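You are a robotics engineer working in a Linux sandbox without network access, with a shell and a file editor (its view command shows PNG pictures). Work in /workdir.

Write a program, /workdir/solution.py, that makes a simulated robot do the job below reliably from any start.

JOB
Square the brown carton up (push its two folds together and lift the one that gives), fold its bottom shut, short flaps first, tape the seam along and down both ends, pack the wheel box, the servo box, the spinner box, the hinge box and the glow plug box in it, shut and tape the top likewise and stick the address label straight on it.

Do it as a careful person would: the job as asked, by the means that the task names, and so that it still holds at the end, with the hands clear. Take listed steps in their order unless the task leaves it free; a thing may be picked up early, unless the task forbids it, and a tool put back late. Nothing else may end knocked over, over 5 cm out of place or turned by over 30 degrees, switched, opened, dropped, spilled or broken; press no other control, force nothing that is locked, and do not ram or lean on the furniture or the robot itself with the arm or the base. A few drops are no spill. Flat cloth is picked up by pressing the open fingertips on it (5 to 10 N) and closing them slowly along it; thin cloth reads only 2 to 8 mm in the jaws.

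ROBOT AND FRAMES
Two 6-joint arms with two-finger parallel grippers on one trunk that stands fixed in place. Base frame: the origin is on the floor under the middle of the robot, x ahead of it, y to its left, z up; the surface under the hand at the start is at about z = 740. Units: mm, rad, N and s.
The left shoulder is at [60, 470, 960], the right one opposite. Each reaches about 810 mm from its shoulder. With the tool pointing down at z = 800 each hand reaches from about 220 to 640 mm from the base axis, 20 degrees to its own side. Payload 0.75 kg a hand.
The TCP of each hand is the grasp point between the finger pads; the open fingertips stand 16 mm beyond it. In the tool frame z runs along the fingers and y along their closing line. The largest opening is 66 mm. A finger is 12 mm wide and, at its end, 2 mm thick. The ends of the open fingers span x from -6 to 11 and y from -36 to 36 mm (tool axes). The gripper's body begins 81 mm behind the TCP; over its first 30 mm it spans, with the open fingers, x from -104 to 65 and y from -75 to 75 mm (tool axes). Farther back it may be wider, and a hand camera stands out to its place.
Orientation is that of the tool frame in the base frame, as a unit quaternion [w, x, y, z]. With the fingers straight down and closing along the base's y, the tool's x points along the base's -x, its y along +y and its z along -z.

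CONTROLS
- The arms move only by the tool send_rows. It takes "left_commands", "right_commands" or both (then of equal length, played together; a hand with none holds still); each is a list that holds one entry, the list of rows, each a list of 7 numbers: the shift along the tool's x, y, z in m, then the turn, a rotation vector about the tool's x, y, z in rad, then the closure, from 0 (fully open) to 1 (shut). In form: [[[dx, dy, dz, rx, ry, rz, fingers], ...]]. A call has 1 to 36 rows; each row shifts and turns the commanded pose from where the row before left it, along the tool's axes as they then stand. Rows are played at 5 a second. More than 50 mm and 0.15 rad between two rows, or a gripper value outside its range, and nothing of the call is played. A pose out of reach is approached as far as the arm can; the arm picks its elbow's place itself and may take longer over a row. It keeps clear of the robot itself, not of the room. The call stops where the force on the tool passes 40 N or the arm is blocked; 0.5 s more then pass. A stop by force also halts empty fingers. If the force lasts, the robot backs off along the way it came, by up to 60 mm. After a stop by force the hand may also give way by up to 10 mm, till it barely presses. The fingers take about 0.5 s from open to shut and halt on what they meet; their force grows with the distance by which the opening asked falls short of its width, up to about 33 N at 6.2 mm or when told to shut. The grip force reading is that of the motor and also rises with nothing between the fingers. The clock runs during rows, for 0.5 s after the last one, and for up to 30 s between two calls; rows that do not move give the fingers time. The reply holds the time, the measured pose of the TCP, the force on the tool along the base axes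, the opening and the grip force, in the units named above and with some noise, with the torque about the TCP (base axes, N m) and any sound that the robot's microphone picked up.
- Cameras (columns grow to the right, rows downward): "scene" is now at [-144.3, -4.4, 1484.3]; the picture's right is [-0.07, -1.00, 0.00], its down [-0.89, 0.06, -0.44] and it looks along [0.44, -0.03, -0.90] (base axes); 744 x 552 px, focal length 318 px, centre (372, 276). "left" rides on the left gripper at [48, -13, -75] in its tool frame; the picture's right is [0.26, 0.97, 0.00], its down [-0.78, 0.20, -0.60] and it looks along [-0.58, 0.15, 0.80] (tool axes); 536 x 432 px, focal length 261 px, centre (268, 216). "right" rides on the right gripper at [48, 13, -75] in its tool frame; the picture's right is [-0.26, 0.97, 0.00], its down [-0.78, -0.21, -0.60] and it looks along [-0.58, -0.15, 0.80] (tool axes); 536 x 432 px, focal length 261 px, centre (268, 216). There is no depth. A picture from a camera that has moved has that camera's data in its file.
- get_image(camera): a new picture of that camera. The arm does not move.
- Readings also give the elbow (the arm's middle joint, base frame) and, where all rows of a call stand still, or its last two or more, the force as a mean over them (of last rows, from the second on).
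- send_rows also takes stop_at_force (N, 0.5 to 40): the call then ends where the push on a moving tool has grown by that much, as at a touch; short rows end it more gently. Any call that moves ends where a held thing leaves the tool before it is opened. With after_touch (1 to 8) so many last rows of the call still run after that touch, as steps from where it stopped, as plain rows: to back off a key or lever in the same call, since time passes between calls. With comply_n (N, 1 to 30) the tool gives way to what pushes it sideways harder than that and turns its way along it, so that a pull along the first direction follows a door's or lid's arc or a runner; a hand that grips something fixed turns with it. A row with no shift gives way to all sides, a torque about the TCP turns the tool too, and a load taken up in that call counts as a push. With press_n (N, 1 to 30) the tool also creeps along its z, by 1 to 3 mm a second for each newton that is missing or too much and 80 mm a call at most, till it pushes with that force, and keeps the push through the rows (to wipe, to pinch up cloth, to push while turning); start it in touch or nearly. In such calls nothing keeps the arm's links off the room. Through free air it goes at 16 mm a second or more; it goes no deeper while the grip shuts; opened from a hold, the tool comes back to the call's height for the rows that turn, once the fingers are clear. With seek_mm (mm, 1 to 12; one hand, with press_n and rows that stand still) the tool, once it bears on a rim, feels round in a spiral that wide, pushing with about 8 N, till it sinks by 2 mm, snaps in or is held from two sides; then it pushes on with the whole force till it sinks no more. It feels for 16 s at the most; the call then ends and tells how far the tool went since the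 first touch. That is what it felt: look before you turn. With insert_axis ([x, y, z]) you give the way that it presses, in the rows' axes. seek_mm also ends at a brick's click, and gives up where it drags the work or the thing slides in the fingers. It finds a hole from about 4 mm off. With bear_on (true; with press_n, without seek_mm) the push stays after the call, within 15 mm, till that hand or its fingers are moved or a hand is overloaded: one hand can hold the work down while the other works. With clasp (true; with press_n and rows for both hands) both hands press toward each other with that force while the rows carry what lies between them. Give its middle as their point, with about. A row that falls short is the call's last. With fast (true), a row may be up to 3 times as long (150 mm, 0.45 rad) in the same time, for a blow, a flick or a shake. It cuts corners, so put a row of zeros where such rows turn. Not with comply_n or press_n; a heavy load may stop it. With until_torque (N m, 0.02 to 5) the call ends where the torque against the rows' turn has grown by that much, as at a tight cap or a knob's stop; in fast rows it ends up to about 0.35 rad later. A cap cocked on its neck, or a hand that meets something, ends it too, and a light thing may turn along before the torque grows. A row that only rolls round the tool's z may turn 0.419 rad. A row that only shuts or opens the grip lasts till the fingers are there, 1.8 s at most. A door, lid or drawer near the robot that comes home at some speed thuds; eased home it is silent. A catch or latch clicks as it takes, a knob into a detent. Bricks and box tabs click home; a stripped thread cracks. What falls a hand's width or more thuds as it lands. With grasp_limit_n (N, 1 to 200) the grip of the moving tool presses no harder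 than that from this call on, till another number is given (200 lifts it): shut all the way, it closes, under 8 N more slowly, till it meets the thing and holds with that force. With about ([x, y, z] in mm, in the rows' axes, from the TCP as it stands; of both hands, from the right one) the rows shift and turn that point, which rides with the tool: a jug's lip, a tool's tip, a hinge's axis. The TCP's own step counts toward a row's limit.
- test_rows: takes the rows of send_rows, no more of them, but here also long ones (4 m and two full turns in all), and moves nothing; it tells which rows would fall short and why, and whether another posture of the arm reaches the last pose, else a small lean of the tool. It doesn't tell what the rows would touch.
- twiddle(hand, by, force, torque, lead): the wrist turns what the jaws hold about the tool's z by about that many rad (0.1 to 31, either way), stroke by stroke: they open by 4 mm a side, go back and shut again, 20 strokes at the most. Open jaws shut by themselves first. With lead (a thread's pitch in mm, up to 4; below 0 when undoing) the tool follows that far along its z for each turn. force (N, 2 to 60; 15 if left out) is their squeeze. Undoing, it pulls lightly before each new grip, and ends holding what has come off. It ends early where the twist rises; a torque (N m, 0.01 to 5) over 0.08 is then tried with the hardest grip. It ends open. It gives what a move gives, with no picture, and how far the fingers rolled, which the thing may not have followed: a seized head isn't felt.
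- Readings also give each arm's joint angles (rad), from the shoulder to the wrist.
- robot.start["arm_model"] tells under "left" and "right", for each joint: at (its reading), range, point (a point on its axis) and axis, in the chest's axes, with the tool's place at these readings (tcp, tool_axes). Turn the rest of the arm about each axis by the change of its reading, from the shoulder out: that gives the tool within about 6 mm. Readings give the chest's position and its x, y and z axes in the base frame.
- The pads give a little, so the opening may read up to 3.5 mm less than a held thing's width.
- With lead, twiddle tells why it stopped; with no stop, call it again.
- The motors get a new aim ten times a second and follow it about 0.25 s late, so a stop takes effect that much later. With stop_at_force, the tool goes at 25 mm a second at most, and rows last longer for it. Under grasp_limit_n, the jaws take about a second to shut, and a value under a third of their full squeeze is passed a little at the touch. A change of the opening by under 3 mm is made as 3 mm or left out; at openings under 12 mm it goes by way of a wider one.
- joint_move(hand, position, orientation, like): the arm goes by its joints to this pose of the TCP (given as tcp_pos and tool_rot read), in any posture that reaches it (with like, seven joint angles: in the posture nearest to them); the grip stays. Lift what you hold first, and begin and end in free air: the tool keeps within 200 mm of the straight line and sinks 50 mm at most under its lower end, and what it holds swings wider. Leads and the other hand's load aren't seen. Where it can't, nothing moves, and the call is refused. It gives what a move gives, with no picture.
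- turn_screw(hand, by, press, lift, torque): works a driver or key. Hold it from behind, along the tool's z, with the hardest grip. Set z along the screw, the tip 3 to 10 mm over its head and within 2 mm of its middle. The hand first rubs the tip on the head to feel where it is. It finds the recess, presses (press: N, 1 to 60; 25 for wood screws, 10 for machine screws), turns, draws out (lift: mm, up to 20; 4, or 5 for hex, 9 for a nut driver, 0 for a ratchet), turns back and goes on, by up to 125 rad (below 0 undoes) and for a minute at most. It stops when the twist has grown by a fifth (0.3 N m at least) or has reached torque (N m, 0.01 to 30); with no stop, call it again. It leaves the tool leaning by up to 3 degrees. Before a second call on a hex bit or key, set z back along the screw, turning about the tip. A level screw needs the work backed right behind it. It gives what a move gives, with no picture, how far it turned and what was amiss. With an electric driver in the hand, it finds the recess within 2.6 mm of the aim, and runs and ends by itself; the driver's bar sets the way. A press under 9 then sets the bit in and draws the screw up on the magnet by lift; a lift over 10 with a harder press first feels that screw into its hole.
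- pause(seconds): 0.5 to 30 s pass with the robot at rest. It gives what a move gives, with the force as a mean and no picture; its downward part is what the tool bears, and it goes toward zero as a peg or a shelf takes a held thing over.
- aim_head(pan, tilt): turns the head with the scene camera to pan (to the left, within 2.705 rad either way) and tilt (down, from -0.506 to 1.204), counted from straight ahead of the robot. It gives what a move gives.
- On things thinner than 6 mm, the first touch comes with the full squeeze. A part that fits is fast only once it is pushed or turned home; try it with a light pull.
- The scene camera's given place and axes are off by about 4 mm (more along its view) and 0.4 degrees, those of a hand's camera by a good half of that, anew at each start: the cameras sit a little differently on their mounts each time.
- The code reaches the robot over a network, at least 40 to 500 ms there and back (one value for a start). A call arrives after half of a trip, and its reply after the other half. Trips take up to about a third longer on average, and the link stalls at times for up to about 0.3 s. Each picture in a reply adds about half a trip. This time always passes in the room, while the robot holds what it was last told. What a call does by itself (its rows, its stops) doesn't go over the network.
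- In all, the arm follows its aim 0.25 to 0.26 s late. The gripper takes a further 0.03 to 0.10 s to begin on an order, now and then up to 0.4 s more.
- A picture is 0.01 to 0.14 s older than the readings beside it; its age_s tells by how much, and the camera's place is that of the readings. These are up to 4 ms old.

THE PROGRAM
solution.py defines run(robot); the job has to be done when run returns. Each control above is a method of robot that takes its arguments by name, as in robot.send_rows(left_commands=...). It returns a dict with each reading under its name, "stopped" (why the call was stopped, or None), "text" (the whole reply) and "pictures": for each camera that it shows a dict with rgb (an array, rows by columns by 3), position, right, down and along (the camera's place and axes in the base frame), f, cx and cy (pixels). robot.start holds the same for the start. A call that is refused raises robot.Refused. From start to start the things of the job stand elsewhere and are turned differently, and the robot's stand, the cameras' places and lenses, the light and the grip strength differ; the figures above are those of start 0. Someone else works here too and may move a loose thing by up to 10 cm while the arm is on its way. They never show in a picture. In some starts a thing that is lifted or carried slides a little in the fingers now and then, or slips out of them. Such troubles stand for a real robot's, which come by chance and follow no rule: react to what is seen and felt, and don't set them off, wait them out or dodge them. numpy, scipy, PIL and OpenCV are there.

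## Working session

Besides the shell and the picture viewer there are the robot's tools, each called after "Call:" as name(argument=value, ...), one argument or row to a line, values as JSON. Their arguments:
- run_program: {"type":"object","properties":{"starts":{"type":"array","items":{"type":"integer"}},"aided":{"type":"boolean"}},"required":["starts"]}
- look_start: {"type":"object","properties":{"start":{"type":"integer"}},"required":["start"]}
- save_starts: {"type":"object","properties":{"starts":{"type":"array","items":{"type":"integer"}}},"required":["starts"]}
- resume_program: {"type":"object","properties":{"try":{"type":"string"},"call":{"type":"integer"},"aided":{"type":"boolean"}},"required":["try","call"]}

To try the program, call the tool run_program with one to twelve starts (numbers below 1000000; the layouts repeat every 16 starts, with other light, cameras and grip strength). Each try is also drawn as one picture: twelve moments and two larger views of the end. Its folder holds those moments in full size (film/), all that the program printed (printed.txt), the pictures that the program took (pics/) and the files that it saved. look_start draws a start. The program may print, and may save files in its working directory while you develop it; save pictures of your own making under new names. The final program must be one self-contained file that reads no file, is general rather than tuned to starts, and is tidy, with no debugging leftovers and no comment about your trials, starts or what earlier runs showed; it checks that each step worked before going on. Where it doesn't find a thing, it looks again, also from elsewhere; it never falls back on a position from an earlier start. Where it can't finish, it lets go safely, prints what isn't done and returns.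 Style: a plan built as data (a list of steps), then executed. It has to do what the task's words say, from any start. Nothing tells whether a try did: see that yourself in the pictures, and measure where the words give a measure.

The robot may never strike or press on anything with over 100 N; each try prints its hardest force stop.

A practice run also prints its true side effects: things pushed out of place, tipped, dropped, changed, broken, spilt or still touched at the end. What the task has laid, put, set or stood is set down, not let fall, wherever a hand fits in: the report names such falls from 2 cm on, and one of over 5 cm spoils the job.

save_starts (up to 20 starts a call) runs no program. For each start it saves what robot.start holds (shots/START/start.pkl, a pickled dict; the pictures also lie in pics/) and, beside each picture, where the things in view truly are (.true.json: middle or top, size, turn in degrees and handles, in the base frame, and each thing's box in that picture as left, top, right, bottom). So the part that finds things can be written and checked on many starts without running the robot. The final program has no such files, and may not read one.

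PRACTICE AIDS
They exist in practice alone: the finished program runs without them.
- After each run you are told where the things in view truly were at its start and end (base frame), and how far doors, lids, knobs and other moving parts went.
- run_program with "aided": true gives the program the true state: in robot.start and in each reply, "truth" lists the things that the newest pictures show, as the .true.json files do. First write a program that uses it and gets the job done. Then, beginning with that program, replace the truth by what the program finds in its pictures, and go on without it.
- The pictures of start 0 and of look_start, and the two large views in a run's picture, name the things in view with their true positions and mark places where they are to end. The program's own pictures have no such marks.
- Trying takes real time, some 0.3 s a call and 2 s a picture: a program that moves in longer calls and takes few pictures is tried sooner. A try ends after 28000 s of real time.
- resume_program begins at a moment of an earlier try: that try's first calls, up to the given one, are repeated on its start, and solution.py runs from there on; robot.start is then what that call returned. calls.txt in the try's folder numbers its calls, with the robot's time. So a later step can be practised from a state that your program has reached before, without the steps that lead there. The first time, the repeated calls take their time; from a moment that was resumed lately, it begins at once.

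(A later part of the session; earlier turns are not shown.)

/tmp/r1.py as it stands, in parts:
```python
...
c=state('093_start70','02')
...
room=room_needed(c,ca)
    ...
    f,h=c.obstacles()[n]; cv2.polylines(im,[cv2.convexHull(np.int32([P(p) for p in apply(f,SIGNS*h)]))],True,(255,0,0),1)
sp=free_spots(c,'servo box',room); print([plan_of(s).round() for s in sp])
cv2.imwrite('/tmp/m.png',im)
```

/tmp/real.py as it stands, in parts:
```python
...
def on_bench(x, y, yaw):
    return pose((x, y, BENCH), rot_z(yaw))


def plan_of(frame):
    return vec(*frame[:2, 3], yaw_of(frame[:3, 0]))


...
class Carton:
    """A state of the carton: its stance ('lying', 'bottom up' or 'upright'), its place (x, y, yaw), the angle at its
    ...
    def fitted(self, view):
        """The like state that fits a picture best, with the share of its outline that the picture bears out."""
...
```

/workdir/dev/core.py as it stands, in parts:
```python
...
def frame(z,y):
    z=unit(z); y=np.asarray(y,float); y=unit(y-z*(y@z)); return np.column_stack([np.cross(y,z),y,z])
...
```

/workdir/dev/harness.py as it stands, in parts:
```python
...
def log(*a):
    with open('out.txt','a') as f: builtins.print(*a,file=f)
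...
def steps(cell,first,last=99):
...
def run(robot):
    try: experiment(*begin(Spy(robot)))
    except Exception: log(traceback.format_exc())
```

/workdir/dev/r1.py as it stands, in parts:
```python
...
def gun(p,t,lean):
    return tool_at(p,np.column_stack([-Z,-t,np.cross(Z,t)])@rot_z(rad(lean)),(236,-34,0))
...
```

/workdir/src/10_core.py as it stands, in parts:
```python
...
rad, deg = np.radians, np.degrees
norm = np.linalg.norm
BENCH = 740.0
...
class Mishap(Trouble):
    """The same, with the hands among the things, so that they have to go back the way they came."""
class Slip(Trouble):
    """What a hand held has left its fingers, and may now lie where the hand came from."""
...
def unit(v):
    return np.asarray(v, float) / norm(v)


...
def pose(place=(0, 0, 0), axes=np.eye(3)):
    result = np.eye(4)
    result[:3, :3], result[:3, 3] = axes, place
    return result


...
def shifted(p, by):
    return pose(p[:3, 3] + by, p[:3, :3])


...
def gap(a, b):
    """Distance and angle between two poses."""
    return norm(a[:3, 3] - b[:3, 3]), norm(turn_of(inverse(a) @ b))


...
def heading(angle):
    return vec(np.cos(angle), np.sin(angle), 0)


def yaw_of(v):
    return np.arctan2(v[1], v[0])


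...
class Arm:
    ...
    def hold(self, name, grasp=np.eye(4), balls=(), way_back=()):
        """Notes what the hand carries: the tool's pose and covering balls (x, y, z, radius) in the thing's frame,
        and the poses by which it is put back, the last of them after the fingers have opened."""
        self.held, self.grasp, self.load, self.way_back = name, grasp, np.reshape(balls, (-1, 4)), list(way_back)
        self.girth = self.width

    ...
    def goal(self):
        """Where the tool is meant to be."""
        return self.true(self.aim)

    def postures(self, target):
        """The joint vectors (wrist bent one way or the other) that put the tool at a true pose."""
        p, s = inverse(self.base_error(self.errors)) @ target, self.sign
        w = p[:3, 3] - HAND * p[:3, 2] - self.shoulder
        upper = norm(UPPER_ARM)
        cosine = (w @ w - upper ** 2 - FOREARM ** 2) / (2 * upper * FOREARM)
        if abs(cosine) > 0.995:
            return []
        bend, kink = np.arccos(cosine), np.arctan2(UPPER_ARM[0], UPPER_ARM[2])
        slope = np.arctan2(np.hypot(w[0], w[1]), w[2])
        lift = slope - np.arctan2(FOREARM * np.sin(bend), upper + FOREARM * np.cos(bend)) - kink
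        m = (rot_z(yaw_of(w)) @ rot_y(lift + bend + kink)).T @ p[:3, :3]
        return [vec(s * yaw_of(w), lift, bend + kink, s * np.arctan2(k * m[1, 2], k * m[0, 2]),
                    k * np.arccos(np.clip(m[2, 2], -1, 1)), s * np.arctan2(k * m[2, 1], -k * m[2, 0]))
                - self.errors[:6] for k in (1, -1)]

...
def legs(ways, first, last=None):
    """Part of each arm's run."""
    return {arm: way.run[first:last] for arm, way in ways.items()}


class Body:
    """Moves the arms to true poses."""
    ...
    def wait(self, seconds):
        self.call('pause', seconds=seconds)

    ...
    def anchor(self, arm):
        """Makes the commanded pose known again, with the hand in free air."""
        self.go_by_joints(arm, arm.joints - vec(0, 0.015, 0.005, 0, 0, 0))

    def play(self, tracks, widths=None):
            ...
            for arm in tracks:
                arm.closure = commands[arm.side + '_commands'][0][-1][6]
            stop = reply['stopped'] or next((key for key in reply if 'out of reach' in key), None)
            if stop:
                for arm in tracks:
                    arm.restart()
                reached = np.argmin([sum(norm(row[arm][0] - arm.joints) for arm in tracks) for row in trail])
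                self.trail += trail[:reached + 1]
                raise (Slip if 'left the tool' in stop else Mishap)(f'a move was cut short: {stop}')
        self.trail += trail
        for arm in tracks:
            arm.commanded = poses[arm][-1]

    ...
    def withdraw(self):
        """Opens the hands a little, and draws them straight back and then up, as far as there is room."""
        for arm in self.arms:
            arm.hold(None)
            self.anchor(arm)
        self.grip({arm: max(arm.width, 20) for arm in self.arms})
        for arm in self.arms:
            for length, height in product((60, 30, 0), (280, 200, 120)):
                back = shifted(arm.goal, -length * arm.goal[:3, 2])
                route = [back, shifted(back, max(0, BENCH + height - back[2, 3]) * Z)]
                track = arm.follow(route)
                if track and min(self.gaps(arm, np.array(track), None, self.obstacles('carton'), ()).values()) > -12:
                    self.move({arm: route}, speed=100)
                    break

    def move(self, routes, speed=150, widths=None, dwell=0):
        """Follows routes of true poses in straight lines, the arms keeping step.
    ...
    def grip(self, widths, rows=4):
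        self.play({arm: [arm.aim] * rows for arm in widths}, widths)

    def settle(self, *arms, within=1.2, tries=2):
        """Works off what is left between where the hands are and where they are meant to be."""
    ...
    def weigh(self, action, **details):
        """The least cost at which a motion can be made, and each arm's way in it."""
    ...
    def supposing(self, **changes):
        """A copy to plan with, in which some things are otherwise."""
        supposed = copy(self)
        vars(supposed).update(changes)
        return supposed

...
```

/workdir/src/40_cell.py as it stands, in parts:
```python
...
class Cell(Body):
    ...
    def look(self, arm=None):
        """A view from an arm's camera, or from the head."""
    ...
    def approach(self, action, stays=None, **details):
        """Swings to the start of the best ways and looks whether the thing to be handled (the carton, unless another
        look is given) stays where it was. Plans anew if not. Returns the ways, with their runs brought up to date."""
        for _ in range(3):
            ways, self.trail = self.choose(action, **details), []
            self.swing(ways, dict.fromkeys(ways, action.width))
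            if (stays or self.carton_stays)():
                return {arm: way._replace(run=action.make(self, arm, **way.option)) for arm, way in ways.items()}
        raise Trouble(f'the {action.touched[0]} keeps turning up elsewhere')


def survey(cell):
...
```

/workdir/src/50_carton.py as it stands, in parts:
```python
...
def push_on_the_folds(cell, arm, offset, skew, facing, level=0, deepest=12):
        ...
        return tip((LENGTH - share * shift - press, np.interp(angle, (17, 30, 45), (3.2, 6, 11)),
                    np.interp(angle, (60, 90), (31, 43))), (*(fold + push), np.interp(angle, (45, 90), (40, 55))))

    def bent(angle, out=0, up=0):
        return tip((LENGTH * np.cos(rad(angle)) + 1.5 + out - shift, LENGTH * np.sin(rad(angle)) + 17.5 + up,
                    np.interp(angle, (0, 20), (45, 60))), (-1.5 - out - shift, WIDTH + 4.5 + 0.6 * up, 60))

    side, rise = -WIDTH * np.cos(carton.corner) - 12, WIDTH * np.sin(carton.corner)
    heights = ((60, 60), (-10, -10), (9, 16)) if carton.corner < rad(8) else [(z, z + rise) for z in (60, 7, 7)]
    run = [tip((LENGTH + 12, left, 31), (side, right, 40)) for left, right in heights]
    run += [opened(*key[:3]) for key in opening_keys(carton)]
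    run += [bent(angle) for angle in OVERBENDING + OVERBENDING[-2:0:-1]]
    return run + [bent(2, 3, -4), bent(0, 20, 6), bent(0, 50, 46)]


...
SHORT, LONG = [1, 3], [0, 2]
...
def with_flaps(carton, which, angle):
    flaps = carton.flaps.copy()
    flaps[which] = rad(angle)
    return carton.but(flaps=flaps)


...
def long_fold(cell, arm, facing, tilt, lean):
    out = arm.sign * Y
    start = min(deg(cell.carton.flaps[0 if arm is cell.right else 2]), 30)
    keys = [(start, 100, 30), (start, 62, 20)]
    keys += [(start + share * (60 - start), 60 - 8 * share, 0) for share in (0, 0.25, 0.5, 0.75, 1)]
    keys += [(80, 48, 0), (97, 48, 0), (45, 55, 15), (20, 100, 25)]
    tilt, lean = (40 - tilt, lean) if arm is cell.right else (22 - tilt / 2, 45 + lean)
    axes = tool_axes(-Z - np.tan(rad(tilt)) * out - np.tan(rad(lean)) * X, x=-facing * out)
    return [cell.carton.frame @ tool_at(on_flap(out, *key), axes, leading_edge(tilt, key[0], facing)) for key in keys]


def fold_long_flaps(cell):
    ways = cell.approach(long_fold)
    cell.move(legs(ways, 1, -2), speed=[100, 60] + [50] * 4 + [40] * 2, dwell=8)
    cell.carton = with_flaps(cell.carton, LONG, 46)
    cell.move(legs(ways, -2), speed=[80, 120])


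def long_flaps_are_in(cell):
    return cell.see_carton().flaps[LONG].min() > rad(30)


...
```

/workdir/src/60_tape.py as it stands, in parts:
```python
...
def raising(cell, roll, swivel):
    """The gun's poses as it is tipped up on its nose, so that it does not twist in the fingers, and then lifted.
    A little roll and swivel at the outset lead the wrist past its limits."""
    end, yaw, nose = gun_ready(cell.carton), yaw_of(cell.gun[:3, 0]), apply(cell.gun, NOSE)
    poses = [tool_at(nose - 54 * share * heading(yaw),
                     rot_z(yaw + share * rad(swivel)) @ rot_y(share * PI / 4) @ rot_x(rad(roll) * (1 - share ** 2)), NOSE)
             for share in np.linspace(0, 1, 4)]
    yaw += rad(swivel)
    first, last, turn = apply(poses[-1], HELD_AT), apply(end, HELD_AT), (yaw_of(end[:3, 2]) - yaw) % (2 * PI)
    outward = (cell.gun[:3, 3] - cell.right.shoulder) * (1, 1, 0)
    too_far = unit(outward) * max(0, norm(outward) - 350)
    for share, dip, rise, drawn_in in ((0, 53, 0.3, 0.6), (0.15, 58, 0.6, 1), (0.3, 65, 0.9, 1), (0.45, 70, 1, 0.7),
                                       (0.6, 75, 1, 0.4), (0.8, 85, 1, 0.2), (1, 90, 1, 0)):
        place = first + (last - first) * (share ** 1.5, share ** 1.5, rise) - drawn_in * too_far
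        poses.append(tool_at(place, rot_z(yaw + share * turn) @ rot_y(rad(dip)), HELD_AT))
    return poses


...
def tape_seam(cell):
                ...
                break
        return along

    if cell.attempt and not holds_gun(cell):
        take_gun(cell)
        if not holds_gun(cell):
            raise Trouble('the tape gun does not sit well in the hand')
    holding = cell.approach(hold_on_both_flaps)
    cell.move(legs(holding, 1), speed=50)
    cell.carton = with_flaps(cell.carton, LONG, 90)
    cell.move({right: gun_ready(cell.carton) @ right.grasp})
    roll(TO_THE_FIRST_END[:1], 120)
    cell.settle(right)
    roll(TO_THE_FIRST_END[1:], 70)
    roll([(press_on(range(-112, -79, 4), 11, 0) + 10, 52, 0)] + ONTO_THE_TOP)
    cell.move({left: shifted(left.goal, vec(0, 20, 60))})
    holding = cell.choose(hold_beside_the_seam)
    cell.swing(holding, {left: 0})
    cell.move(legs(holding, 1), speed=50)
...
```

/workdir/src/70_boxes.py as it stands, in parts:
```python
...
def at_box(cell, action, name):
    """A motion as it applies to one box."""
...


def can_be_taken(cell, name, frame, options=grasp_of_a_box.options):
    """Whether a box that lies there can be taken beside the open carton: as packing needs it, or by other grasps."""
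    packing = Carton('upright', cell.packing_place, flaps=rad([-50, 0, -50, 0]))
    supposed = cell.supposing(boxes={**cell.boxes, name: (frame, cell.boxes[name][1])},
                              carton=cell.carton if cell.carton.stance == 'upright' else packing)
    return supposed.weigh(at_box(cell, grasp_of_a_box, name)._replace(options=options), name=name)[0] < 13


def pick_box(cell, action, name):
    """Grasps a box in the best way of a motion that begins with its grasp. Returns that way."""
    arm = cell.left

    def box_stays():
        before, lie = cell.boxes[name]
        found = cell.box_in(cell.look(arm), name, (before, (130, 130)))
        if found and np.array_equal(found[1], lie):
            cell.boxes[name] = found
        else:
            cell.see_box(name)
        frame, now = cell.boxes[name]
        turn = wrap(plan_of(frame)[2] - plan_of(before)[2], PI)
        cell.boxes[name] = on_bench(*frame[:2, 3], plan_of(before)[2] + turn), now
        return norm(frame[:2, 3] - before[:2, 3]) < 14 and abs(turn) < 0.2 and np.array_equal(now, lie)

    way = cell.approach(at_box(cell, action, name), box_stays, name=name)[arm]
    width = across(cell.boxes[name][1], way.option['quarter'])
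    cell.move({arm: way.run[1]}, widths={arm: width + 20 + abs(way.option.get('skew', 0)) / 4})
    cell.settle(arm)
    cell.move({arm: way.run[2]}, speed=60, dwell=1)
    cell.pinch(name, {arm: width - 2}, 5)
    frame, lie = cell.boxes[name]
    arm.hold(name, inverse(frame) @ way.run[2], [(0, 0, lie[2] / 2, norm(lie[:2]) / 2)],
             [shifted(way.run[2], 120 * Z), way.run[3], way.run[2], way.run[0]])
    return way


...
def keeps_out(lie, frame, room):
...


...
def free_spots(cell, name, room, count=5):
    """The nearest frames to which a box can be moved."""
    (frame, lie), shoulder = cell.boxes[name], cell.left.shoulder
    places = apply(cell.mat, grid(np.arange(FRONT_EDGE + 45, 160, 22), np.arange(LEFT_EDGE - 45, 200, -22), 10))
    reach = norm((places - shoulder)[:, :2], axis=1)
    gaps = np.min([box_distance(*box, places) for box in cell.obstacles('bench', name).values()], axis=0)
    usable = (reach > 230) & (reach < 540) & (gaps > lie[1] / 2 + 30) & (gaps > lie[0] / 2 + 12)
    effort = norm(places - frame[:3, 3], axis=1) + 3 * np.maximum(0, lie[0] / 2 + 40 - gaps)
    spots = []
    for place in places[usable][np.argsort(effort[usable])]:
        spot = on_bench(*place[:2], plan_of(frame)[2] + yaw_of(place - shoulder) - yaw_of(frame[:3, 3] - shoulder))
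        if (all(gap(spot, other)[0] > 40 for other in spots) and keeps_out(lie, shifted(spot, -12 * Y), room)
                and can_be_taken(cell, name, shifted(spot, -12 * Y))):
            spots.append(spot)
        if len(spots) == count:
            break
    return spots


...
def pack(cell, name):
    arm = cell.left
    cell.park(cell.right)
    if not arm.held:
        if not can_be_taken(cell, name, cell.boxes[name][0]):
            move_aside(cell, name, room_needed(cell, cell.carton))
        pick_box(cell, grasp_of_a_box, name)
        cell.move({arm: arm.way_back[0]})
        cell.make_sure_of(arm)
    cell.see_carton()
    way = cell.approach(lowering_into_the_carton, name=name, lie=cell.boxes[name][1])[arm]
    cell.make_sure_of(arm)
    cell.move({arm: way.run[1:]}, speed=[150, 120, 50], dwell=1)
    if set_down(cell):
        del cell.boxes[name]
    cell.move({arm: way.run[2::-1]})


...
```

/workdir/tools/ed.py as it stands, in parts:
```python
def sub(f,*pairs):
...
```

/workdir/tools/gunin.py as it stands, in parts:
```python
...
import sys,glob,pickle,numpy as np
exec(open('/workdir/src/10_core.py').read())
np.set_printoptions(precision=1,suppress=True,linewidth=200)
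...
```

View /tmp/m.png

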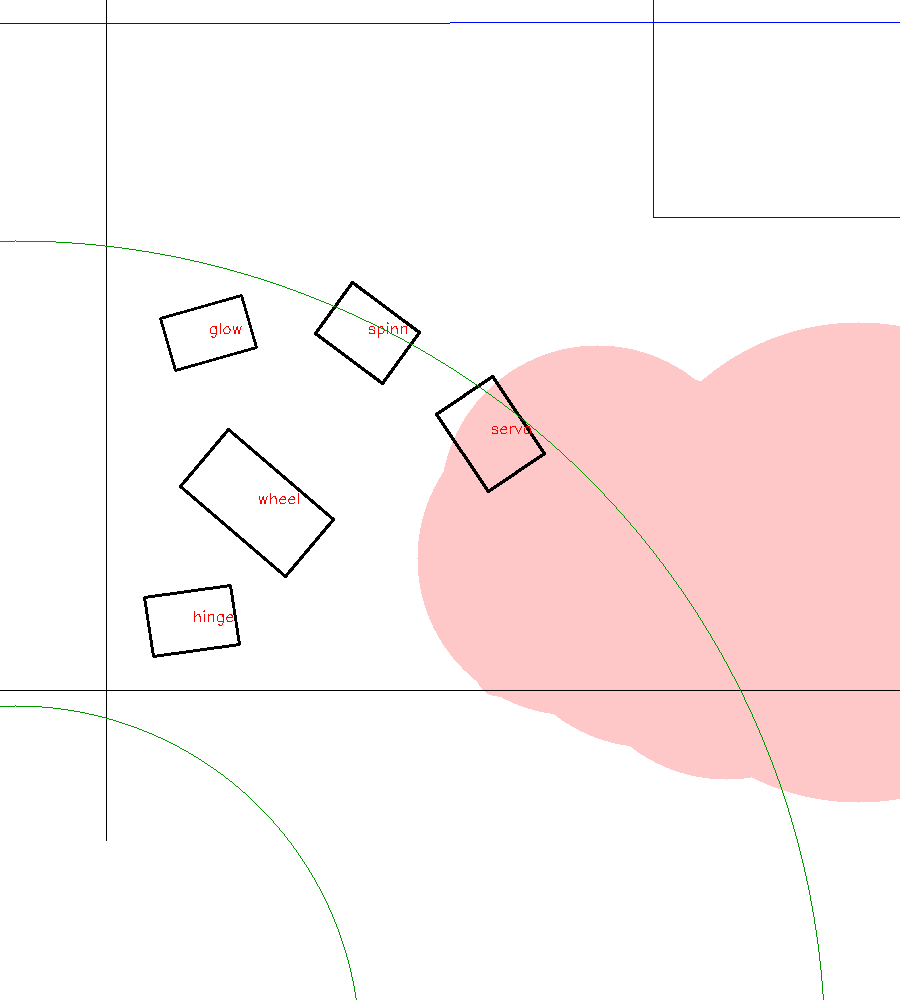

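```bash
cd /workdir; M=1 W=200 tools/brief 93 78 13 13 | head -32; M=1 W=200 tools/brief 93 68 16 16 | head -24
```

```text
== 13 pack the wheel box (call 210, 404s, cpu 35)
 m 211 408s r[330 -420 1080] e[-2.1 2.6 5.8] 2.2 F[7 2 4] w0.0 g18
 way grasp_of_a_box l {quarter: 2, name: wheel box} cost 6.9 slack 0.10 q5 1.04 q3 0.68 {}
 m 212 411s l[641 258 844] e[0.5 -1 -1.9] 0.6 F[-11 4 0] w65.9 g0
 m 214 412s l[663 256 801] e[-0.8 -1.9 -3.7] 0.5 F[-12 5 1] w65.9 g0
 m 215 413s l[663 256 801] e[1.7 -0.8 -0.9] 0.3 F[12 -6 -3] w65.9 g0
 m 216 414s l[663 256 801] e[-1.1 2 -3.1] 0.6 F[8 -3 -1] w65.9 g0
 m 217 416s l[675 255 763] e[-0.6 -0.2 -2.7] 0.4 F[-14 6 2] w65.9 g0
 m 218 418s l[675 255 763] e[-0.1 0.3 -3.1] 0.4 F[10 -5 8] w48.3 g23
 TROUBLE the left arm cannot reach [675 255 883]
 m 221 424s l[641 258 844] e[1.6 2 -2.2] 0.2 F[14 -5 -1] w65.9 g0 r[330 -420 1080] e[-0.7 -0.2 2.5] 0.5 F[-4 -1 -3] w0.0 g18
 m 222 430s l[434 107 962] e[0.4 -0.1 -2.7] 0.6 F[2 -2 3] w65.9 g0
 m 225 436s l[330 420 1080] e[-0.4 0.3 1.6] 0.7 F[6 -3 2] w65.9 g0
 CHECK FAILED pack the wheel box
 way grasp_of_a_box l {quarter: 2, name: wheel box} cost 6.5 slack 0.11 q5 1.03 q3 0.70 {}
 m 227 439s l[639 256 844] e[-3.8 0.8 -2.9] 0.6 F[-10 4 -1] w65.9 g0
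 m 229 441s l[666 256 801] e[-3.2 0.9 -2.6] 0.4 F[-13 4 1] w65.9 g0
 m 230 442s l[666 256 801] e[1.8 -0.9 0.2] 0.4 F[-15 5 1] w65.9 g0
 m 231 443s l[666 256 801] e[1.4 3 -1.5] 0.2 F[16 -6 -2] w65.9 g0
 TROUBLE the left arm cannot reach [678 256 763]
 m 234 446s l[639 256 844] e[-0 -1.6 -4.3] 0.3 F[13 -5 -1] w65.9 g0 r[330 -420 1080] e[0.5 0.3 0.3] 0.5 F[-1 0 3] w0.0 g18
 m 235 453s l[434 107 962] e[0.3 -0.2 0.4] 0.3 F[5 -5 0] w65.9 g0
 m 238 459s l[330 420 1080] e[-0.3 -1.1 2.7] 0.8 F[5 -2 2] w65.9 g0
 CHECK FAILED pack the wheel box
 way grasp_of_a_box l {quarter: 2, name: wheel box} cost 6.5 slack 0.11 q5 1.03 q3 0.70 {}
 m 240 462s l[639 256 844] e[-1.4 -0.8 -1.9] 0.2 F[-6 3 1] w65.9 g0
 m 242 464s l[666 256 801] e[-0.7 -0 -3] 0.4 F[-14 5 2] w65.9 g0
 m 243 464s l[666 256 801] e[0.8 0.1 -2.4] 0.2 F[5 -3 -2] w65.9 g0
 m 244 465s l[666 256 801] e[0.4 1.8 -2.8] 0.6 F[17 -7 -2] w65.9 g0
 TROUBLE the left arm cannot reach [678 256 763]
 m 247 469s l[639 256 844] e[2.9 -1.1 -4.4] 0.3 F[12 -5 -2] w65.9 g0 r[330 -420 1080] e[0.3 -1 -0.9] 0.1 F[-1 0 -3] w0.0 g18
 m 248 476s l[434 107 962] e[0.7 -2.4 -2.1] 0.3 F[2 -3 -2] w65.9 g0
== 16 pack the hinge box (call 237, 501s, cpu 61)
 way grasp_of_a_box l {quarter: 0, name: hinge box} cost 7.9 slack 0.03 q5 1.28 q3 0.55 {}
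 m 238 504s l[637 277 843] e[0.5 2.8 -4.6] 0.9 F[-15 3 0] w56.2 g0
 m 240 506s l[639 263 800] e[3.4 1.4 -5.4] 0.8 F[-14 5 1] w60.3 g0
 m 241 506s l[639 263 800] e[2.8 -0.1 -5.4] 0.2 F[16 -3 -2] w60.3 g0
 m 242 508s l[639 263 800] e[1 -0.4 0.9] 0.3 F[18 -4 -3] w60.3 g0
 TROUBLE the left arm cannot reach [639 251 762]
 m 245 512s l[637 277 843] e[-0.3 1.1 -2.9] 0.4 F[16 -4 -3] w56.2 g0 r[330 -420 1080] e[0.6 0.1 0.9] 0.5 F[-5 0 -3] w0.0 g21
 m 246 516s l[361 33 962] e[1.5 -0.4 0.4] 0.2 F[6 -11 1] w66.0 g0
 CHECK FAILED pack the hinge box
 way carrying_aside l {quarter: 1, pitch: 17, skew: 0, side: 0, spot: array([559., 283., 2]), name: hinge box} cost 4.6 slack 0.24 q5 0.60 q3 0.97 {}
 m 249 523s l[611 248 843] e[-0.5 0.6 -4.2] 0.3 F[-3 1 1] w55.9 g0
 m 251 524s l[621 245 800] e[0.2 0.7 -3.9] 0.5 F[-10 4 1] w66.0 g0
 m 252 525s l[621 245 800] e[1.2 0.6 -2.5] 0.6 F[10 -5 -3] w66.0 g0
 m 253 526s l[621 245 800] e[-0.6 -0.1 -0.3] 0.5 F[11 -4 -2] w66.0 g0
 m 254 528s l[632 246 762] e[-0 -1.8 -1.8] 0.5 F[-10 3 2] w66.0 g0
 m 255 529s l[632 246 762] e[2 -2.2 -1.3] 1.0 F[-1 0 2] w55.9 g27
 m 256 530s l[632 246 812] e[0.3 -1.2 -1.8] 0.6 F[-1 -1 -4] w56.7 g1
 m 257 533s l[557 283 762] e[-1.2 0 -0.2] 0.2 F[-2 0 2] w55.9 g27
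 m 258 534s l[557 283 762] e[-0.8 1.1 -0.9] 0.6 F[-4 1 2] w65.0 g0
 m 259 535s l[536 282 829] e[2.9 -1.9 1.1] 0.9 F[7 -3 -2] w65.0 g0
 way grasp_of_a_box l {quarter: 0, name: hinge box} cost 1.3 slack 0.41 q5 0.93 q3 1.32 {}
 m 260 538s l[559 310 843] e[2.9 -0 0.6] 1.0 F[-10 1 1] w55.9 g0
 m 262 540s l[561 298 800] e[3.1 -1.1 3.9] 0.9 F[-5 2 2] w60.1 g0
```

```bash
cd /workdir; M=1 L=1 W=170 tools/brief 93 68 2 2 | sed -n 4,16p; M=1 L=1 W=170 tools/brief 93 74 2 2 | grep -B10 -A3 "TROUBLE";  M=1 L=1 W=170 tools/brief 93 76 14 14 | grep -B10 -A3 "TROUBLE"; cat src/30_finders.py | sed -n 1,75p
```

```text
 way carrying_aside l {quarter: 0, pitch: 17, skew: 0, side: 0, spot: array([559., 327., 2]), name: glow plug box} cost 2.0 slack 0.29 q5 0.70 q3 1.09 {}
 m 35 55s l[543 163 843] e[1 -1.8 -2.1] 0.3 F[-7 3 0] w52.0 g0
 look v022l 36 
 m 37 56s l[546 149 800] e[0.3 2.1 -2.8] 0.2 F[-8 5 1] w55.9 g0
 m 38 57s l[546 149 800] e[1.6 -2 0.4] 0.4 F[7 -3 -2] w55.9 g0
 m 39 58s l[546 149 800] e[-1.7 -0.8 -1.8] 0.4 F[9 -5 -3] w55.9 g0
 m 40 59s l[548 137 762] e[-0.9 -2.9 -1.4] 0.4 F[-1 1 2] w55.9 g0
 m 41 61s l[548 137 762] e[-0.7 -3.5 -1.4] 0.5 F[-5 4 2] w0.0 g21
 TROUBLE the fingers have missed the glow plug box
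 m 44 68s l[543 163 843] e[2.1 0.6 -2.1] 0.3 F[9 -4 -2] w51.7 g0 r[330 -420 1080] e[-0.4 0.6 1.1] 0.2 F[-2 0 0] w66.0 g0
 m 45 70s l[330 420 1080] e[-0.5 -0.7 2.3] 0.9 F[5 -1 3] w51.7 g0
 look v023s 46 bbf=0 bw=178 rbf=0 rw=2 ton[433.0, -78.0, 742.0] -78.0 0 ide[389.0, -87.0, 818.0] -78.0 None
 CHECK FAILED make room for the carton
 m 66 108s l[546 263 777] e[-1.7 -0.5 -3] 0.4 F[1 -1 2] w49.0 g0
 m 67 110s l[558 280 844] e[-1.4 -0.4 -3.7] 0.6 F[-1 0 -4] w49.0 g0
 way carrying_aside l {quarter: 0, pitch: 17, skew: 0, side: 0, spot: array([457., 415., 1]), name: servo box} cost 1.7 slack 0.54 q5 0.91 q3 1.52 {wheel box: 10}
 m 68 111s l[463 271 848] e[-2 -0.6 -1.7] 0.2 F[8 -3 -3] w61.0 g0
 look v025l 69 
 m 70 113s l[455 263 805] e[-0.8 -1 0] 0.4 F[1 -1 3] w65.1 g0
 m 71 114s l[455 263 805] e[-1.6 -0.9 -2.8] 0.3 F[8 -3 -3] w65.1 g0
 m 72 116s l[455 263 805] e[-0.3 0.6 -1.2] 0.1 F[-1 1 -5] w65.1 g0
 m 73 118s l[447 254 767] e[0.3 -0.8 0] 0.5 F[2 0 2] w65.1 g0
 m 74 120s l[447 254 767] e[-1.5 -1 -2.2] 0.3 F[2 0 2] w0.0 g26
 TROUBLE the fingers have missed the servo box
 m 77 128s l[463 271 848] e[0.6 0.1 -1.8] 0.5 F[-1 1 -4] w61.0 g0 r[330 -420 1080] e[0 0.2 -0.1] 0.3 F[0 -1 3] w66.0 g0
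 m 78 132s l[330 420 1080] e[0 0.1 1.6] 0.4 F[6 -2 3] w61.0 g0
 look v026s 79 bbf=0 bw=178 rbf=0 rw=2 ton[516.0, -38.0, 742.0] -87.0 0 ide[472.0, -41.0, 818.0] -87.0 None
== 14 pack the servo box (call 176, 352s, cpu 23)
 way grasp_of_a_box l {quarter: 0, name: servo box} cost 1.4 slack 0.63 q5 0.75 q3 1.74 {}
 m 177 356s l[501 405 848] e[1.1 1.4 -1.1] 0.5 F[8 0 -1] w60.8 g0
 look v049l 178 
 m 179 357s l[509 394 805] e[0.5 0.5 -1.8] 0.3 F[-5 0 3] w64.8 g0
 m 180 358s l[509 394 805] e[1.5 -0.2 -1.7] 0.3 F[8 -1 -4] w64.8 g0
 m 181 359s l[509 394 805] e[-1.6 -0.3 -0.5] 0.4 F[7 0 -3] w64.8 g0
 m 182 360s l[511 383 767] e[0.3 -1.5 -0.7] 0.4 F[-7 0 2] w64.8 g0
 m 183 362s l[511 383 767] e[2.4 -2.2 -0.8] 0.5 F[-6 1 2] w0.0 g24
 TROUBLE the fingers have missed the servo box
 m 186 369s l[501 405 848] e[0.5 -0.2 -1.7] 0.4 F[7 0 -2] w61.0 g0 r[330 -420 1080] e[0.9 1.4 2.4] 0.6 F[-2 -1 0] w0.0 g24
 m 187 373s l[412 87 962] e[0.2 -1.9 -3.5] 0.3 F[-6 7 -3] w66.0 g0
 look v050l 188 
# ---------------------------------------------------------------- the boxes, the tape gun and the label

FRONT_EDGE, LEFT_EDGE, LEAFLET_FOOT = -170, 595, 145  # in the mat's frame

BOXES = {'hinge box': (vec(58, 40, 20), 45), 'glow plug box': (vec(56, 36, 22), 3), 'wheel box': (vec(92, 50, 26), 138),
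         'servo box': (vec(62, 45, 30), 223), 'spinner box': (vec(56, 42, 40), 20)}  # size and hue

# The gun's frame lies in its handle: x toward the roller, y toward the roll, z up as it lies on the bench.
ROLL_MIDDLE, ROLLER, NOSE, HELD_AT = vec(131, 27.3, 0), vec(237, -32, 0), vec(245, -34, -29), vec(50, 0, 0)
RIM = np.array([heading(a) for a in np.arange(32) * PI / 16])
TAPE = np.array([np.vstack([rim - 25 * Z, rim + 23 * Z])  # on the roll, and from there round the roller
                 for rim in (ROLL_MIDDLE + 53.3 * RIM, np.vstack([ROLLER + 11 * RIM[1:], (178, 53, 0)]))])
HANDLE = np.array([[(x, s * y, k * z) for x in (-56, 70) for s in (1, -1) for k in (1, -1)
                    for y, z in ((10.5, 11.4), (6.5, 16.4))]])
GUN_HEIGHT = 29.0

# The label's frame lies in its middle, x toward its printed header.
LABEL_HALF, FEEDER_HEIGHT = vec(57, 38, 0), 74.0
LABEL_WHITE = cuboid((-57, -38, 0), (42.5, 38, 0))[None]
FEEDER = cuboid((-24, -58, -FEEDER_HEIGHT), (84, 58, -1.5))[None]


def densest(view, image, region, height, blur):
    """Where in a region (frame, half sizes) an image is fullest at some height over the bench, and how full."""
    frame, half = region
    xs, ys = (np.arange(-h, h + 1, 3) for h in half)
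    points = apply(frame, grid(xs, ys)).reshape(len(xs), len(ys), 3) * (1, 1, 0) + (BENCH + height) * Z
    plan = cv2.GaussianBlur(view.at(points, image) * view.sees(points), (0, 0), blur / 3)
    return points.reshape(-1, 3)[plan.argmax()], plan.max()


def filled(view, image, middle, radius):
    """The convex patch that the image's marks span within some distance of a point, and its middle at that height."""
    patch = np.zeros(image.shape, np.uint8)
    size = view.focal * radius / ((middle - view.eye) @ view.pose[:3, 2])
    cv2.circle(patch, view.project(middle).astype(int).tolist(), int(size), 1, -1)
    _, parts, stats, _ = cv2.connectedComponentsWithStats(patch * (image > 0.5))
    areas = stats[1:, cv2.CC_STAT_AREA]
    patch[:] = 0
    if len(areas):
        large = np.isin(parts, 1 + np.flatnonzero(areas > 0.1 * areas.max()))
        cv2.fillConvexPoly(patch, cv2.convexHull(cv2.findNonZero(np.uint8(large))), 1)
        middle = view.onto(np.argwhere(patch).mean(0)[::-1] + 0.5, middle[2])
    return cv2.GaussianBlur(np.float32(patch), (0, 0), 0.7), middle


def find_box(view, name, region, mat):
    """A box's frame on the bench and its size as it lies (length, width, height), or None."""
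    size, hue = BOXES[name]
    image = view.tint(hue, 8, 0.28, 0.42) if hue < 90 else view.tint(hue, 20, 0.18, 0.3)
    places = apply(inverse(mat), view.onto(np.indices(image.shape[::-1]).T + 0.5, BENCH + size[2]))
    image[(places[..., 0] < FRONT_EDGE - size[2]) | (places[..., 1] > LEFT_EDGE - 10)] = 0
    if hue > 200:
        on_mat = (view.covered_by(apply(mat, MAT * 1.04), 4) > 0) & (image > 0.5)
        if on_mat.any():
            image[on_mat & (view.saturation < 1.45 * min(np.median(view.saturation[on_mat]), 0.45))] = 0
    middle, fullness = densest(view, image, region, size[2] * 0.7, 14)
    if fullness < 0.12:
        return None
    middle = filled(view, image, middle, 0.8 * norm(size))[1]
    image, middle = filled(view, image, middle, 0.5 * norm(size) + 18)
    results = []
    for order, handicap in (((0, 1, 2), 0), ((0, 2, 1), 0.15), ((1, 2, 0), 0.15)):
        lie = size[list(order)]
        shape = cuboid(lie * (-0.5, -0.5, 0), lie * (0.5, 0.5, 1))[None]
        rough, _ = search(view, image, shape, on_bench(*middle[:2], 0), 21, rad(np.arange(0, 180, 10)), 3)
        plan, support = fit([(view, image)], lambda p: apply(on_bench(*p), shape), plan_of(rough), (10, 10, 0.2), (6, 3))
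        results.append((support - handicap, on_bench(*plan), lie))
        if results[0][0] > 0.75:
            break
    support, frame, lie = max(results, key=lambda result: result[0])
    return (frame, lie) if support > 0.45 else None


def lies_inside(view, name, carton):
```

```bash
cd /workdir; for s in 65 66 68 71 72 73 74 75 76 77 78; do echo "-- $s"; M=1 W=230 tools/brief 93 $s 3 3 | grep -B1 "touch" | sed 's/np.float64//g; s/w0.0 g[0-9]*//g'; done; M=1 W=230 tools/brief 93 77 3 3 | head -12;  M=1 W=230 tools/brief 93 78 3 3 | head -22
```

```text
-- 65
 m 53 96s l[373 78 746] e[1.3 -3.6 7.1] 0.6 F[-7 10 14]  r[420 -330 744] e[1.9 -1.4 8] 0.7 F[-16 -7 24] 
 touch [(-2.8), (-2.0)]
-- 66
 m 50 85s l[404 119 746] e[0.2 -1.4 6.5] 0.9 F[-11 12 16]  r[404 -292 744] e[1.7 -1.1 8.4] 1.5 F[-16 -13 29] 
 touch [(-3.4), (-1.5)]
-- 68
 m 91 174s l[433 146 746] e[0.2 -0.1 3.9] 0.4 F[-10 9 12]  r[446 -263 744] e[2.6 1.8 7] 1.0 F[-16 -10 21] 
 touch [(-6.0), (-2.9)]
-- 71
 m 42 71s l[399 166 746] e[0.4 -2.7 5.7] 0.8 F[-9 8 15]  r[396 -245 744] e[1.5 2.4 8] 1.2 F[-17 -11 23] 
 touch [(-4.2), (-1.8)]
-- 72
 m 68 139s l[327 252 746] e[3.9 -1.2 5.5] 1.4 F[-11 8 18]  r[375 -155 744] e[1.6 2.3 7.1] 1.1 F[-10 -11 17] 
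 touch [(-4.4), (-2.8)]
-- 73
 m 54 94s l[369 177 746] e[0.7 -1.5 5.8] 0.7 F[-12 11 20]  r[362 -233 744] e[3.7 1.3 6.8] 1.3 F[-15 -13 24] 
 touch [(-4.2), (-3.1)]
-- 74
 m 95 178s l[479 89 746] e[0.3 0.1 7] 0.6 F[-12 12 13]  r[496 -320 744] e[1.2 -1.1 8.4] 0.8 F[-17 -6 20] 
 touch [(-3.0), (-1.6)]
-- 75
 m 63 103s l[402 117 746] e[0.1 -3.7 6.5] 0.7 F[-10 12 21]  r[400 -294 744] e[1.3 -0.9 7.7] 1.1 F[-19 -10 28] 
 touch [(-3.4), (-2.1)]
-- 76
 m 63 88s l[481 129 746] e[2.4 0.5 2.4] 0.2 F[-9 6 8]  r[449 -280 744] e[3.2 -0.1 7] 0.9 F[-15 -8 20] 
 touch [(-7.6), (-2.9)]
-- 77
 m 47 74s l[397 118 746] e[1.7 -1.6 6.4] 0.9 F[-10 10 16]  r[397 -292 744] e[1.7 -1.1 8.1] 0.8 F[-15 -10 24] 
 touch [(-3.5), (-1.8)]
-- 78
 m 100 132s l[417 235 746] e[2.3 -0.9 4.4] 0.7 F[-15 11 19]  r[517 -163 744] e[-0 -0.5 8] 0.7 F[-19 -12 18] 
 touch [(-5.6), (-2.0)]
--
 m 114 160s l[418 232 746] e[1 -1.4 4.2] 0.9 F[-14 10 19]  r[517 -166 744] e[-0.4 -0.3 8.2] 0.6 F[-14 -10 15] 
 touch [(-5.7), (-1.8)]
== 3 square the carton up (call 35, 40s, cpu 12)
 way push_on_the_folds l {facing: 1, skew: 0, offset: -18} cost 6.2 slack 0.47 q5 0.55 q3 1.56 {}
 way push_on_the_folds r {facing: 1, skew: 0, offset: -18} cost 5.1 slack 0.33 q5 0.73 q3 2.06 {}
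 m 36 53s l[587 256 1022] e[-0.1 1.5 -3] 0.6 F[-4 2 1] w0.0 g21
 m 38 60s l[397 118 816] e[-0.7 2.7 -1.2] 0.2 F[-1 1 1] w0.0 g20 r[397 -292 814] e[0.6 -0.9 0.6] 0.6 F[1 1 2] w0.0 g22
 TEXT 40 [stopped in row 8 (right hand): the force on the tool passed its limit at 40 N (the readings are from after the stop); the commanded pose is now the measured one]
 TROUBLE a move was cut short: stopped in row 8 (right hand): the force on the tool passed its limit at 40 N (the readings are from after the stop); the commanded pose is now the measured one
 m 40 62s l[397 118 746] e[0.6 -0.3 7.1] 0.3 F[2 -3 1] w0.0 g20 r[397 -292 744] e[3.7 0.5 9.9] 1.1 F[1 0 0] w0.0 g0
 m 43 66s l[397 118 816] e[-0 0.5 -3.7] 0.4 F[-1 1 -5] w0.0 g21 r[397 -292 814] e[0.4 -1.3 -1.6] 0.5 F[5 1 -5] w0.0 g0
 carton lying [418 -86] az -0 corner 2 [0 -0 0 0] sup 1.00
 CHECK FAILED square the carton up
 way push_on_the_folds l {facing: 1, skew: 0, offset: -18} cost 4.4 slack 0.47 q5 0.55 q3 1.56 {}
== 3 square the carton up (call 93, 108s, cpu 23)
 way push_on_the_folds l {facing: 1, skew: 0, offset: 0} cost 6.5 slack 0.54 q5 0.46 q3 1.72 {}
 way push_on_the_folds r {facing: 1, skew: 0, offset: 0} cost 5.5 slack 0.24 q5 1.01 q3 1.18 {}
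 m 94 121s l[572 347 989] e[-1.7 -0.5 0.2] 0.4 F[1 -2 2] w0.0 g18
 m 96 126s r[671 -329 1091] e[-0.6 -0.5 -2.1] 0.3 F[-7 -4 1] w0.0 g16
 m 98 130s l[417 235 816] e[-0.1 1.3 -1.9] 0.5 F[1 0 2] w0.0 g18 r[517 -163 814] e[0.1 -0.8 -2.9] 0.2 F[-9 -4 2] w0.0 g17
 m 100 132s l[417 235 746] e[2.3 -0.9 4.4] 0.7 F[-15 11 19] w0.0 g18 r[517 -163 744] e[-0 -0.5 8] 0.7 F[-19 -12 18] w0.0 g16
 touch [np.float64(-5.6), np.float64(-2.0)]
 m 101 134s l[421 219 751] e[0.6 4.5 -0.7] 0.3 F[-7 8 5] w0.0 g18 r[513 -148 761] e[1.4 -5.7 -5.9] 0.4 F[-6 -7 3] w0.0 g16
 m 102 136s l[423 214 751] e[1.9 9.3 -0.5] 0.6 F[-9 14 8] w0.0 g17 r[511 -142 761] e[6.6 -11.9 -5] 1.0 F[-7 -12 3] w0.0 g16
 m 103 137s l[424 210 751] e[3.8 11.6 -0.9] 1.0 F[-11 18 12] w0.0 g18 r[511 -138 761] e[9.7 -17.2 -5.5] 1.6 F[-5 -15 3] w0.0 g16
 m 104 138s l[424 208 751] e[4.3 12.7 -0.6] 1.0 F[-12 19 14] w0.0 g18 r[510 -136 761] e[10.9 -19.7 -5.9] 1.8 F[-5 -16 4] w0.0 g16
 m 105 138s l[424 207 751] e[5.4 13.1 -0.5] 1.0 F[-14 22 16] w0.0 g18 r[510 -135 761] e[12.3 -21.2 -6.1] 1.9 F[-7 -19 4] w0.0 g16
 TEXT 106 [stopped in row 17 (left hand): the force on the tool passed its limit at 40 N (the readings are from after the stop); the commanded pose is now the measured one]
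 TROUBLE a move was cut short: stopped in row 17 (left hand): the force on the tool passed its limit at 40 N (the readings are from after the stop); the commanded pose is now the measured one
 m 106 142s l[461 59 918] e[-34.9 165.7 -167.8] 30.4 F[-3 1 3] w0.0 g18 r[506 -118 901] e[13.9 -15 -32.7] 20.0 F[0 -1 0] w0.0 g16
 m 110 155s l[417 235 816] e[1.2 0.4 1.1] 0.3 F[-1 0 -5] w0.0 g18 r[517 -163 814] e[-0.8 -2.5 -5.5] 0.5 F[8 3 -4] w0.0 g16
 carton lying [470 35] az 14 corner 2 [-1 0 -0 -0] sup 0.90
 CHECK FAILED square the carton up
 way push_on_the_folds l {facing: 1, skew: 0, offset: 0} cost 4.7 slack 0.54 q5 0.45 q3 1.71 {}
 way push_on_the_folds r {facing: 1, skew: 0, offset: 0} cost 3.3 slack 0.25 q5 1.01 q3 1.18 {}
 way push_on_the_folds l {facing: 1, skew: 0, offset: 0} cost 4.7 slack 0.54 q5 0.45 q3 1.71 {}
```

```bash
cd /workdir; cat > /tmp/e.py <<'EOF'
exec(open('/workdir/tools/ed.py').read())
sub('src/50_carton.py', "((60, 60), (-10, -10), (9, 16))", "((60, 60), (-10, -7), (9, 16))",
"keys += [(80, 48, 0), (97, 48, 0), (45, 55, 15), (20, 100, 25)]", "keys += [(80, 48, 0), (106, 50, 0), (45, 55, 15), (20, 100, 25)]",
"speed=[100, 60] + [50] * 4 + [40] * 2, dwell=8)\n    cell.carton = with_flaps(cell.carton, LONG, 46)", "speed=[100, 60] + [50] * 4 + [40] * 2)\n    cell.wait(15)\n    cell.carton = with_flaps(cell.carton, LONG, 52)",
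"flaps[LONG].min() > rad(30)", "flaps[LONG].min() > rad(40)")
sub('src/10_core.py',
"""                raise (Slip if 'left the tool' in stop else Mishap)(f'a move was cut short: {stop}')
""",
"""                if 'left the tool' not in stop:
                    raise Mishap(f'a move was cut short: {stop}')
                (self.left if 'left hand' in stop else self.right).hold(None)
                raise Slip(f'a move was cut short: {stop}')
""",
'''        """Opens the hands a little, and draws them straight back and then up, as far as there is room."""
        for arm in self.arms:
            arm.hold(None)
            self.anchor(arm)
        self.grip({arm: max(arm.width, 20) for arm in self.arms})
        for arm in self.arms:
            for length, height in product((60, 30, 0), (280, 200, 120)):
                back = shifted(arm.goal, -length * arm.goal[:3, 2])
                route = [back, shifted(back, max(0, BENCH + height - back[2, 3]) * Z)]
''',
'''        """Opens empty hands a little and draws them straight back; then takes both up, as far as there is room."""
        for arm in self.arms:
            self.anchor(arm)
        self.grip({arm: max(arm.width, 20) for arm in self.arms if not arm.held})
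        for arm in self.arms:
            for length, height in product([0] if arm.held else (60, 30, 0), (400, 280, 200, 120)):
                back = shifted(arm.goal, -length * arm.goal[:3, 2])
                route = [back, shifted(back, max(0, BENCH + height - back[2, 3]) * Z)]
''')
sub('src/40_cell.py',
"""            if (stays or self.carton_stays)():
                return {arm: way._replace(run=action.make(self, arm, **way.option)) for arm, way in ways.items()}
""",
"""            if (stays or self.carton_stays)():
                ways = {arm: way._replace(run=action.make(self, arm, **way.option)) for arm, way in ways.items()}
                if all(arm.ways(way.run) for arm, way in ways.items()):
                    return ways
""")
sub('src/70_boxes.py',
'''    """Whether a box that lies there can be taken beside the open carton: as packing needs it, or by other grasps."""
    packing = Carton('upright', cell.packing_place, flaps=rad([-50, 0, -50, 0]))
    supposed = cell.supposing(boxes={**cell.boxes, name: (frame, cell.boxes[name][1])},
                              carton=cell.carton if cell.carton.stance == 'upright' else packing)
    return supposed.weigh(at_box(cell, grasp_of_a_box, name)._replace(options=options), name=name)[0] < 13
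''',
'''    """Whether a box that lies there can be taken beside the open carton, with reach to spare: as packing needs it,
    or by other grasps."""
    packing = Carton('upright', cell.packing_place, flaps=rad([-50, 0, -50, 0]))
    supposed = cell.supposing(boxes={**cell.boxes, name: (frame, cell.boxes[name][1])},
                              carton=cell.carton if cell.carton.stance == 'upright' else packing)
    cost, ways = supposed.weigh(at_box(cell, grasp_of_a_box, name)._replace(options=options), name=name)
    return cost < 13 and bool(cell.left.ways([shifted(p, 16 * cell.left.outward(p)) for p in ways[cell.left].run]))
''',
"[shifted(way.run[2], 120 * Z), way.run[3], way.run[2], way.run[0]])",
"[shifted(way.run[3], 70 * Z - 20 * arm.outward(frame)), way.run[3], way.run[2], way.run[0]])",
"cell.move({arm: arm.way_back[0]})", "cell.move({arm: arm.way_back[1::-1]})",
'''    """The nearest frames to which a box can be moved."""''',
'''    """The nearest frames to which a box can be moved; if none is left from which it can be packed, then others."""''',
"(reach < 540)", "(reach < 600)",
"3 * np.maximum(0, lie[0] / 2 + 40 - gaps)\n", "3 * np.maximum(0, lie[0] / 2 + 40 - gaps) + 5 * np.maximum(0, reach - 530)\n",
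'''    spots = []
    for place in places[usable][np.argsort(effort[usable])]:
        spot = on_bench(*place[:2], plan_of(frame)[2] + yaw_of(place - shoulder) - yaw_of(frame[:3, 3] - shoulder))
        if (all(gap(spot, other)[0] > 40 for other in spots) and keeps_out(lie, shifted(spot, -12 * Y), room)
                and can_be_taken(cell, name, shifted(spot, -12 * Y))):
            spots.append(spot)
        if len(spots) == count:
            break
    return spots
''',
'''    turn = plan_of(frame)[2] - yaw_of(frame[:3, 3] - shoulder)
    free = [on_bench(*place[:2], turn + yaw_of(place - shoulder)) for place in places[usable][effort[usable].argsort()]]
    free, spots = [spot for spot in free if keeps_out(lie, shifted(spot, -12 * Y), room)], []
    for action in (grasp_of_a_box, carrying_aside):
        for spot in free:
            if (len(spots) < count and all(gap(spot, other)[0] > 40 for other in spots)
                    and can_be_taken(cell, name, shifted(spot, -12 * Y), action.options)):
                spots.append(spot)
        if spots:
            break
    return spots
''')
sub('src/10_core.py', '''    def postures(self, target):''', '''    def outward(self, p):
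        """The level direction from the shoulder to a pose."""
        return heading(yaw_of(p[:3, 3] - self.shoulder))

    def postures(self, target):''')
sub('src/60_tape.py', '''    outward = (cell.gun[:3, 3] - cell.right.shoulder) * (1, 1, 0)
    too_far = unit(outward) * max(0, norm(outward) - 350)
''','''    too_far = cell.right.outward(cell.gun) * max(0, norm((cell.gun[:3, 3] - cell.right.shoulder)[:2]) - 350)
''', '''    cell.move(legs(holding, 1), speed=50)
    cell.carton = with_flaps(cell.carton, LONG, 90)
''', '''    cell.settle(left)
    cell.move(legs(holding, 1), speed=50)
    cell.carton = with_flaps(cell.carton, LONG, 90)
    view = cell.look()
    log('   shut', [(deg(c.flaps[LONG]).round(), round(c.support, 2)) for c in (with_flaps(cell.carton, k, 45).fitted(view) for k in ([], [0], [2]))])
''')
EOF
python3 /tmp/e.py; cat >> dev/harness.py <<'EOF'
_cal=calibrate
def calibrate(*a):
    r=_cal(*a); log('   agreeing',r[2],'head',r[1]['scene'][:3],deg(r[1]['scene'][3:])); return r
EOF
cat > dev/x17.py <<'EOF'
_mv=Body.move
def _m(self,routes,speed=150,widths=None,dwell=0):
    n=max(len(r) if isinstance(r,list) else 1 for r in routes.values())
    if len(routes)<2 or n<12 or np.size(speed)<2: return _mv(self,routes,speed,widths,dwell)
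    for i in range(n): _mv(self,{a:r[i] for a,r in routes.items()},speed[i])
Body.move=_m
def experiment(cell,number): steps(cell,number,4)
EOF
python3 tools/build.py exp=dev/x17.py runs/093_start78/state_03.pkl; sed -i 's/^sp=free_spots/import time; t=time.time(); sp=free_spots/; s/^cv2.imwrite/print(time.time()-t); print(c.weigh(at_box(c,carrying_aside,"servo box")._replace(shared=choices(spot=sp)),name="servo box")[0]); cv2.imwrite/' /tmp/r1.py; python3 /tmp/r1.py
```

```text
093_start78 call 93
mat [ 469.8 -185.7    0. ] tap [384.8 -92.    2.4] pack [384.8  38.6   1.2] -170 595
nudge None
hinge box [58. 40. 20.] keeps out True may stay True
glow plug box [56. 36. 22.] keeps out True may stay True
wheel box [92. 50. 26.] keeps out True may stay True
servo box [62. 45. 30.] keeps out False may stay False
spinner box [56. 42. 40.] keeps out True may stay True
[array([609., 364.,   1.])]
0.02236795425415039
2.9571222817054825
```

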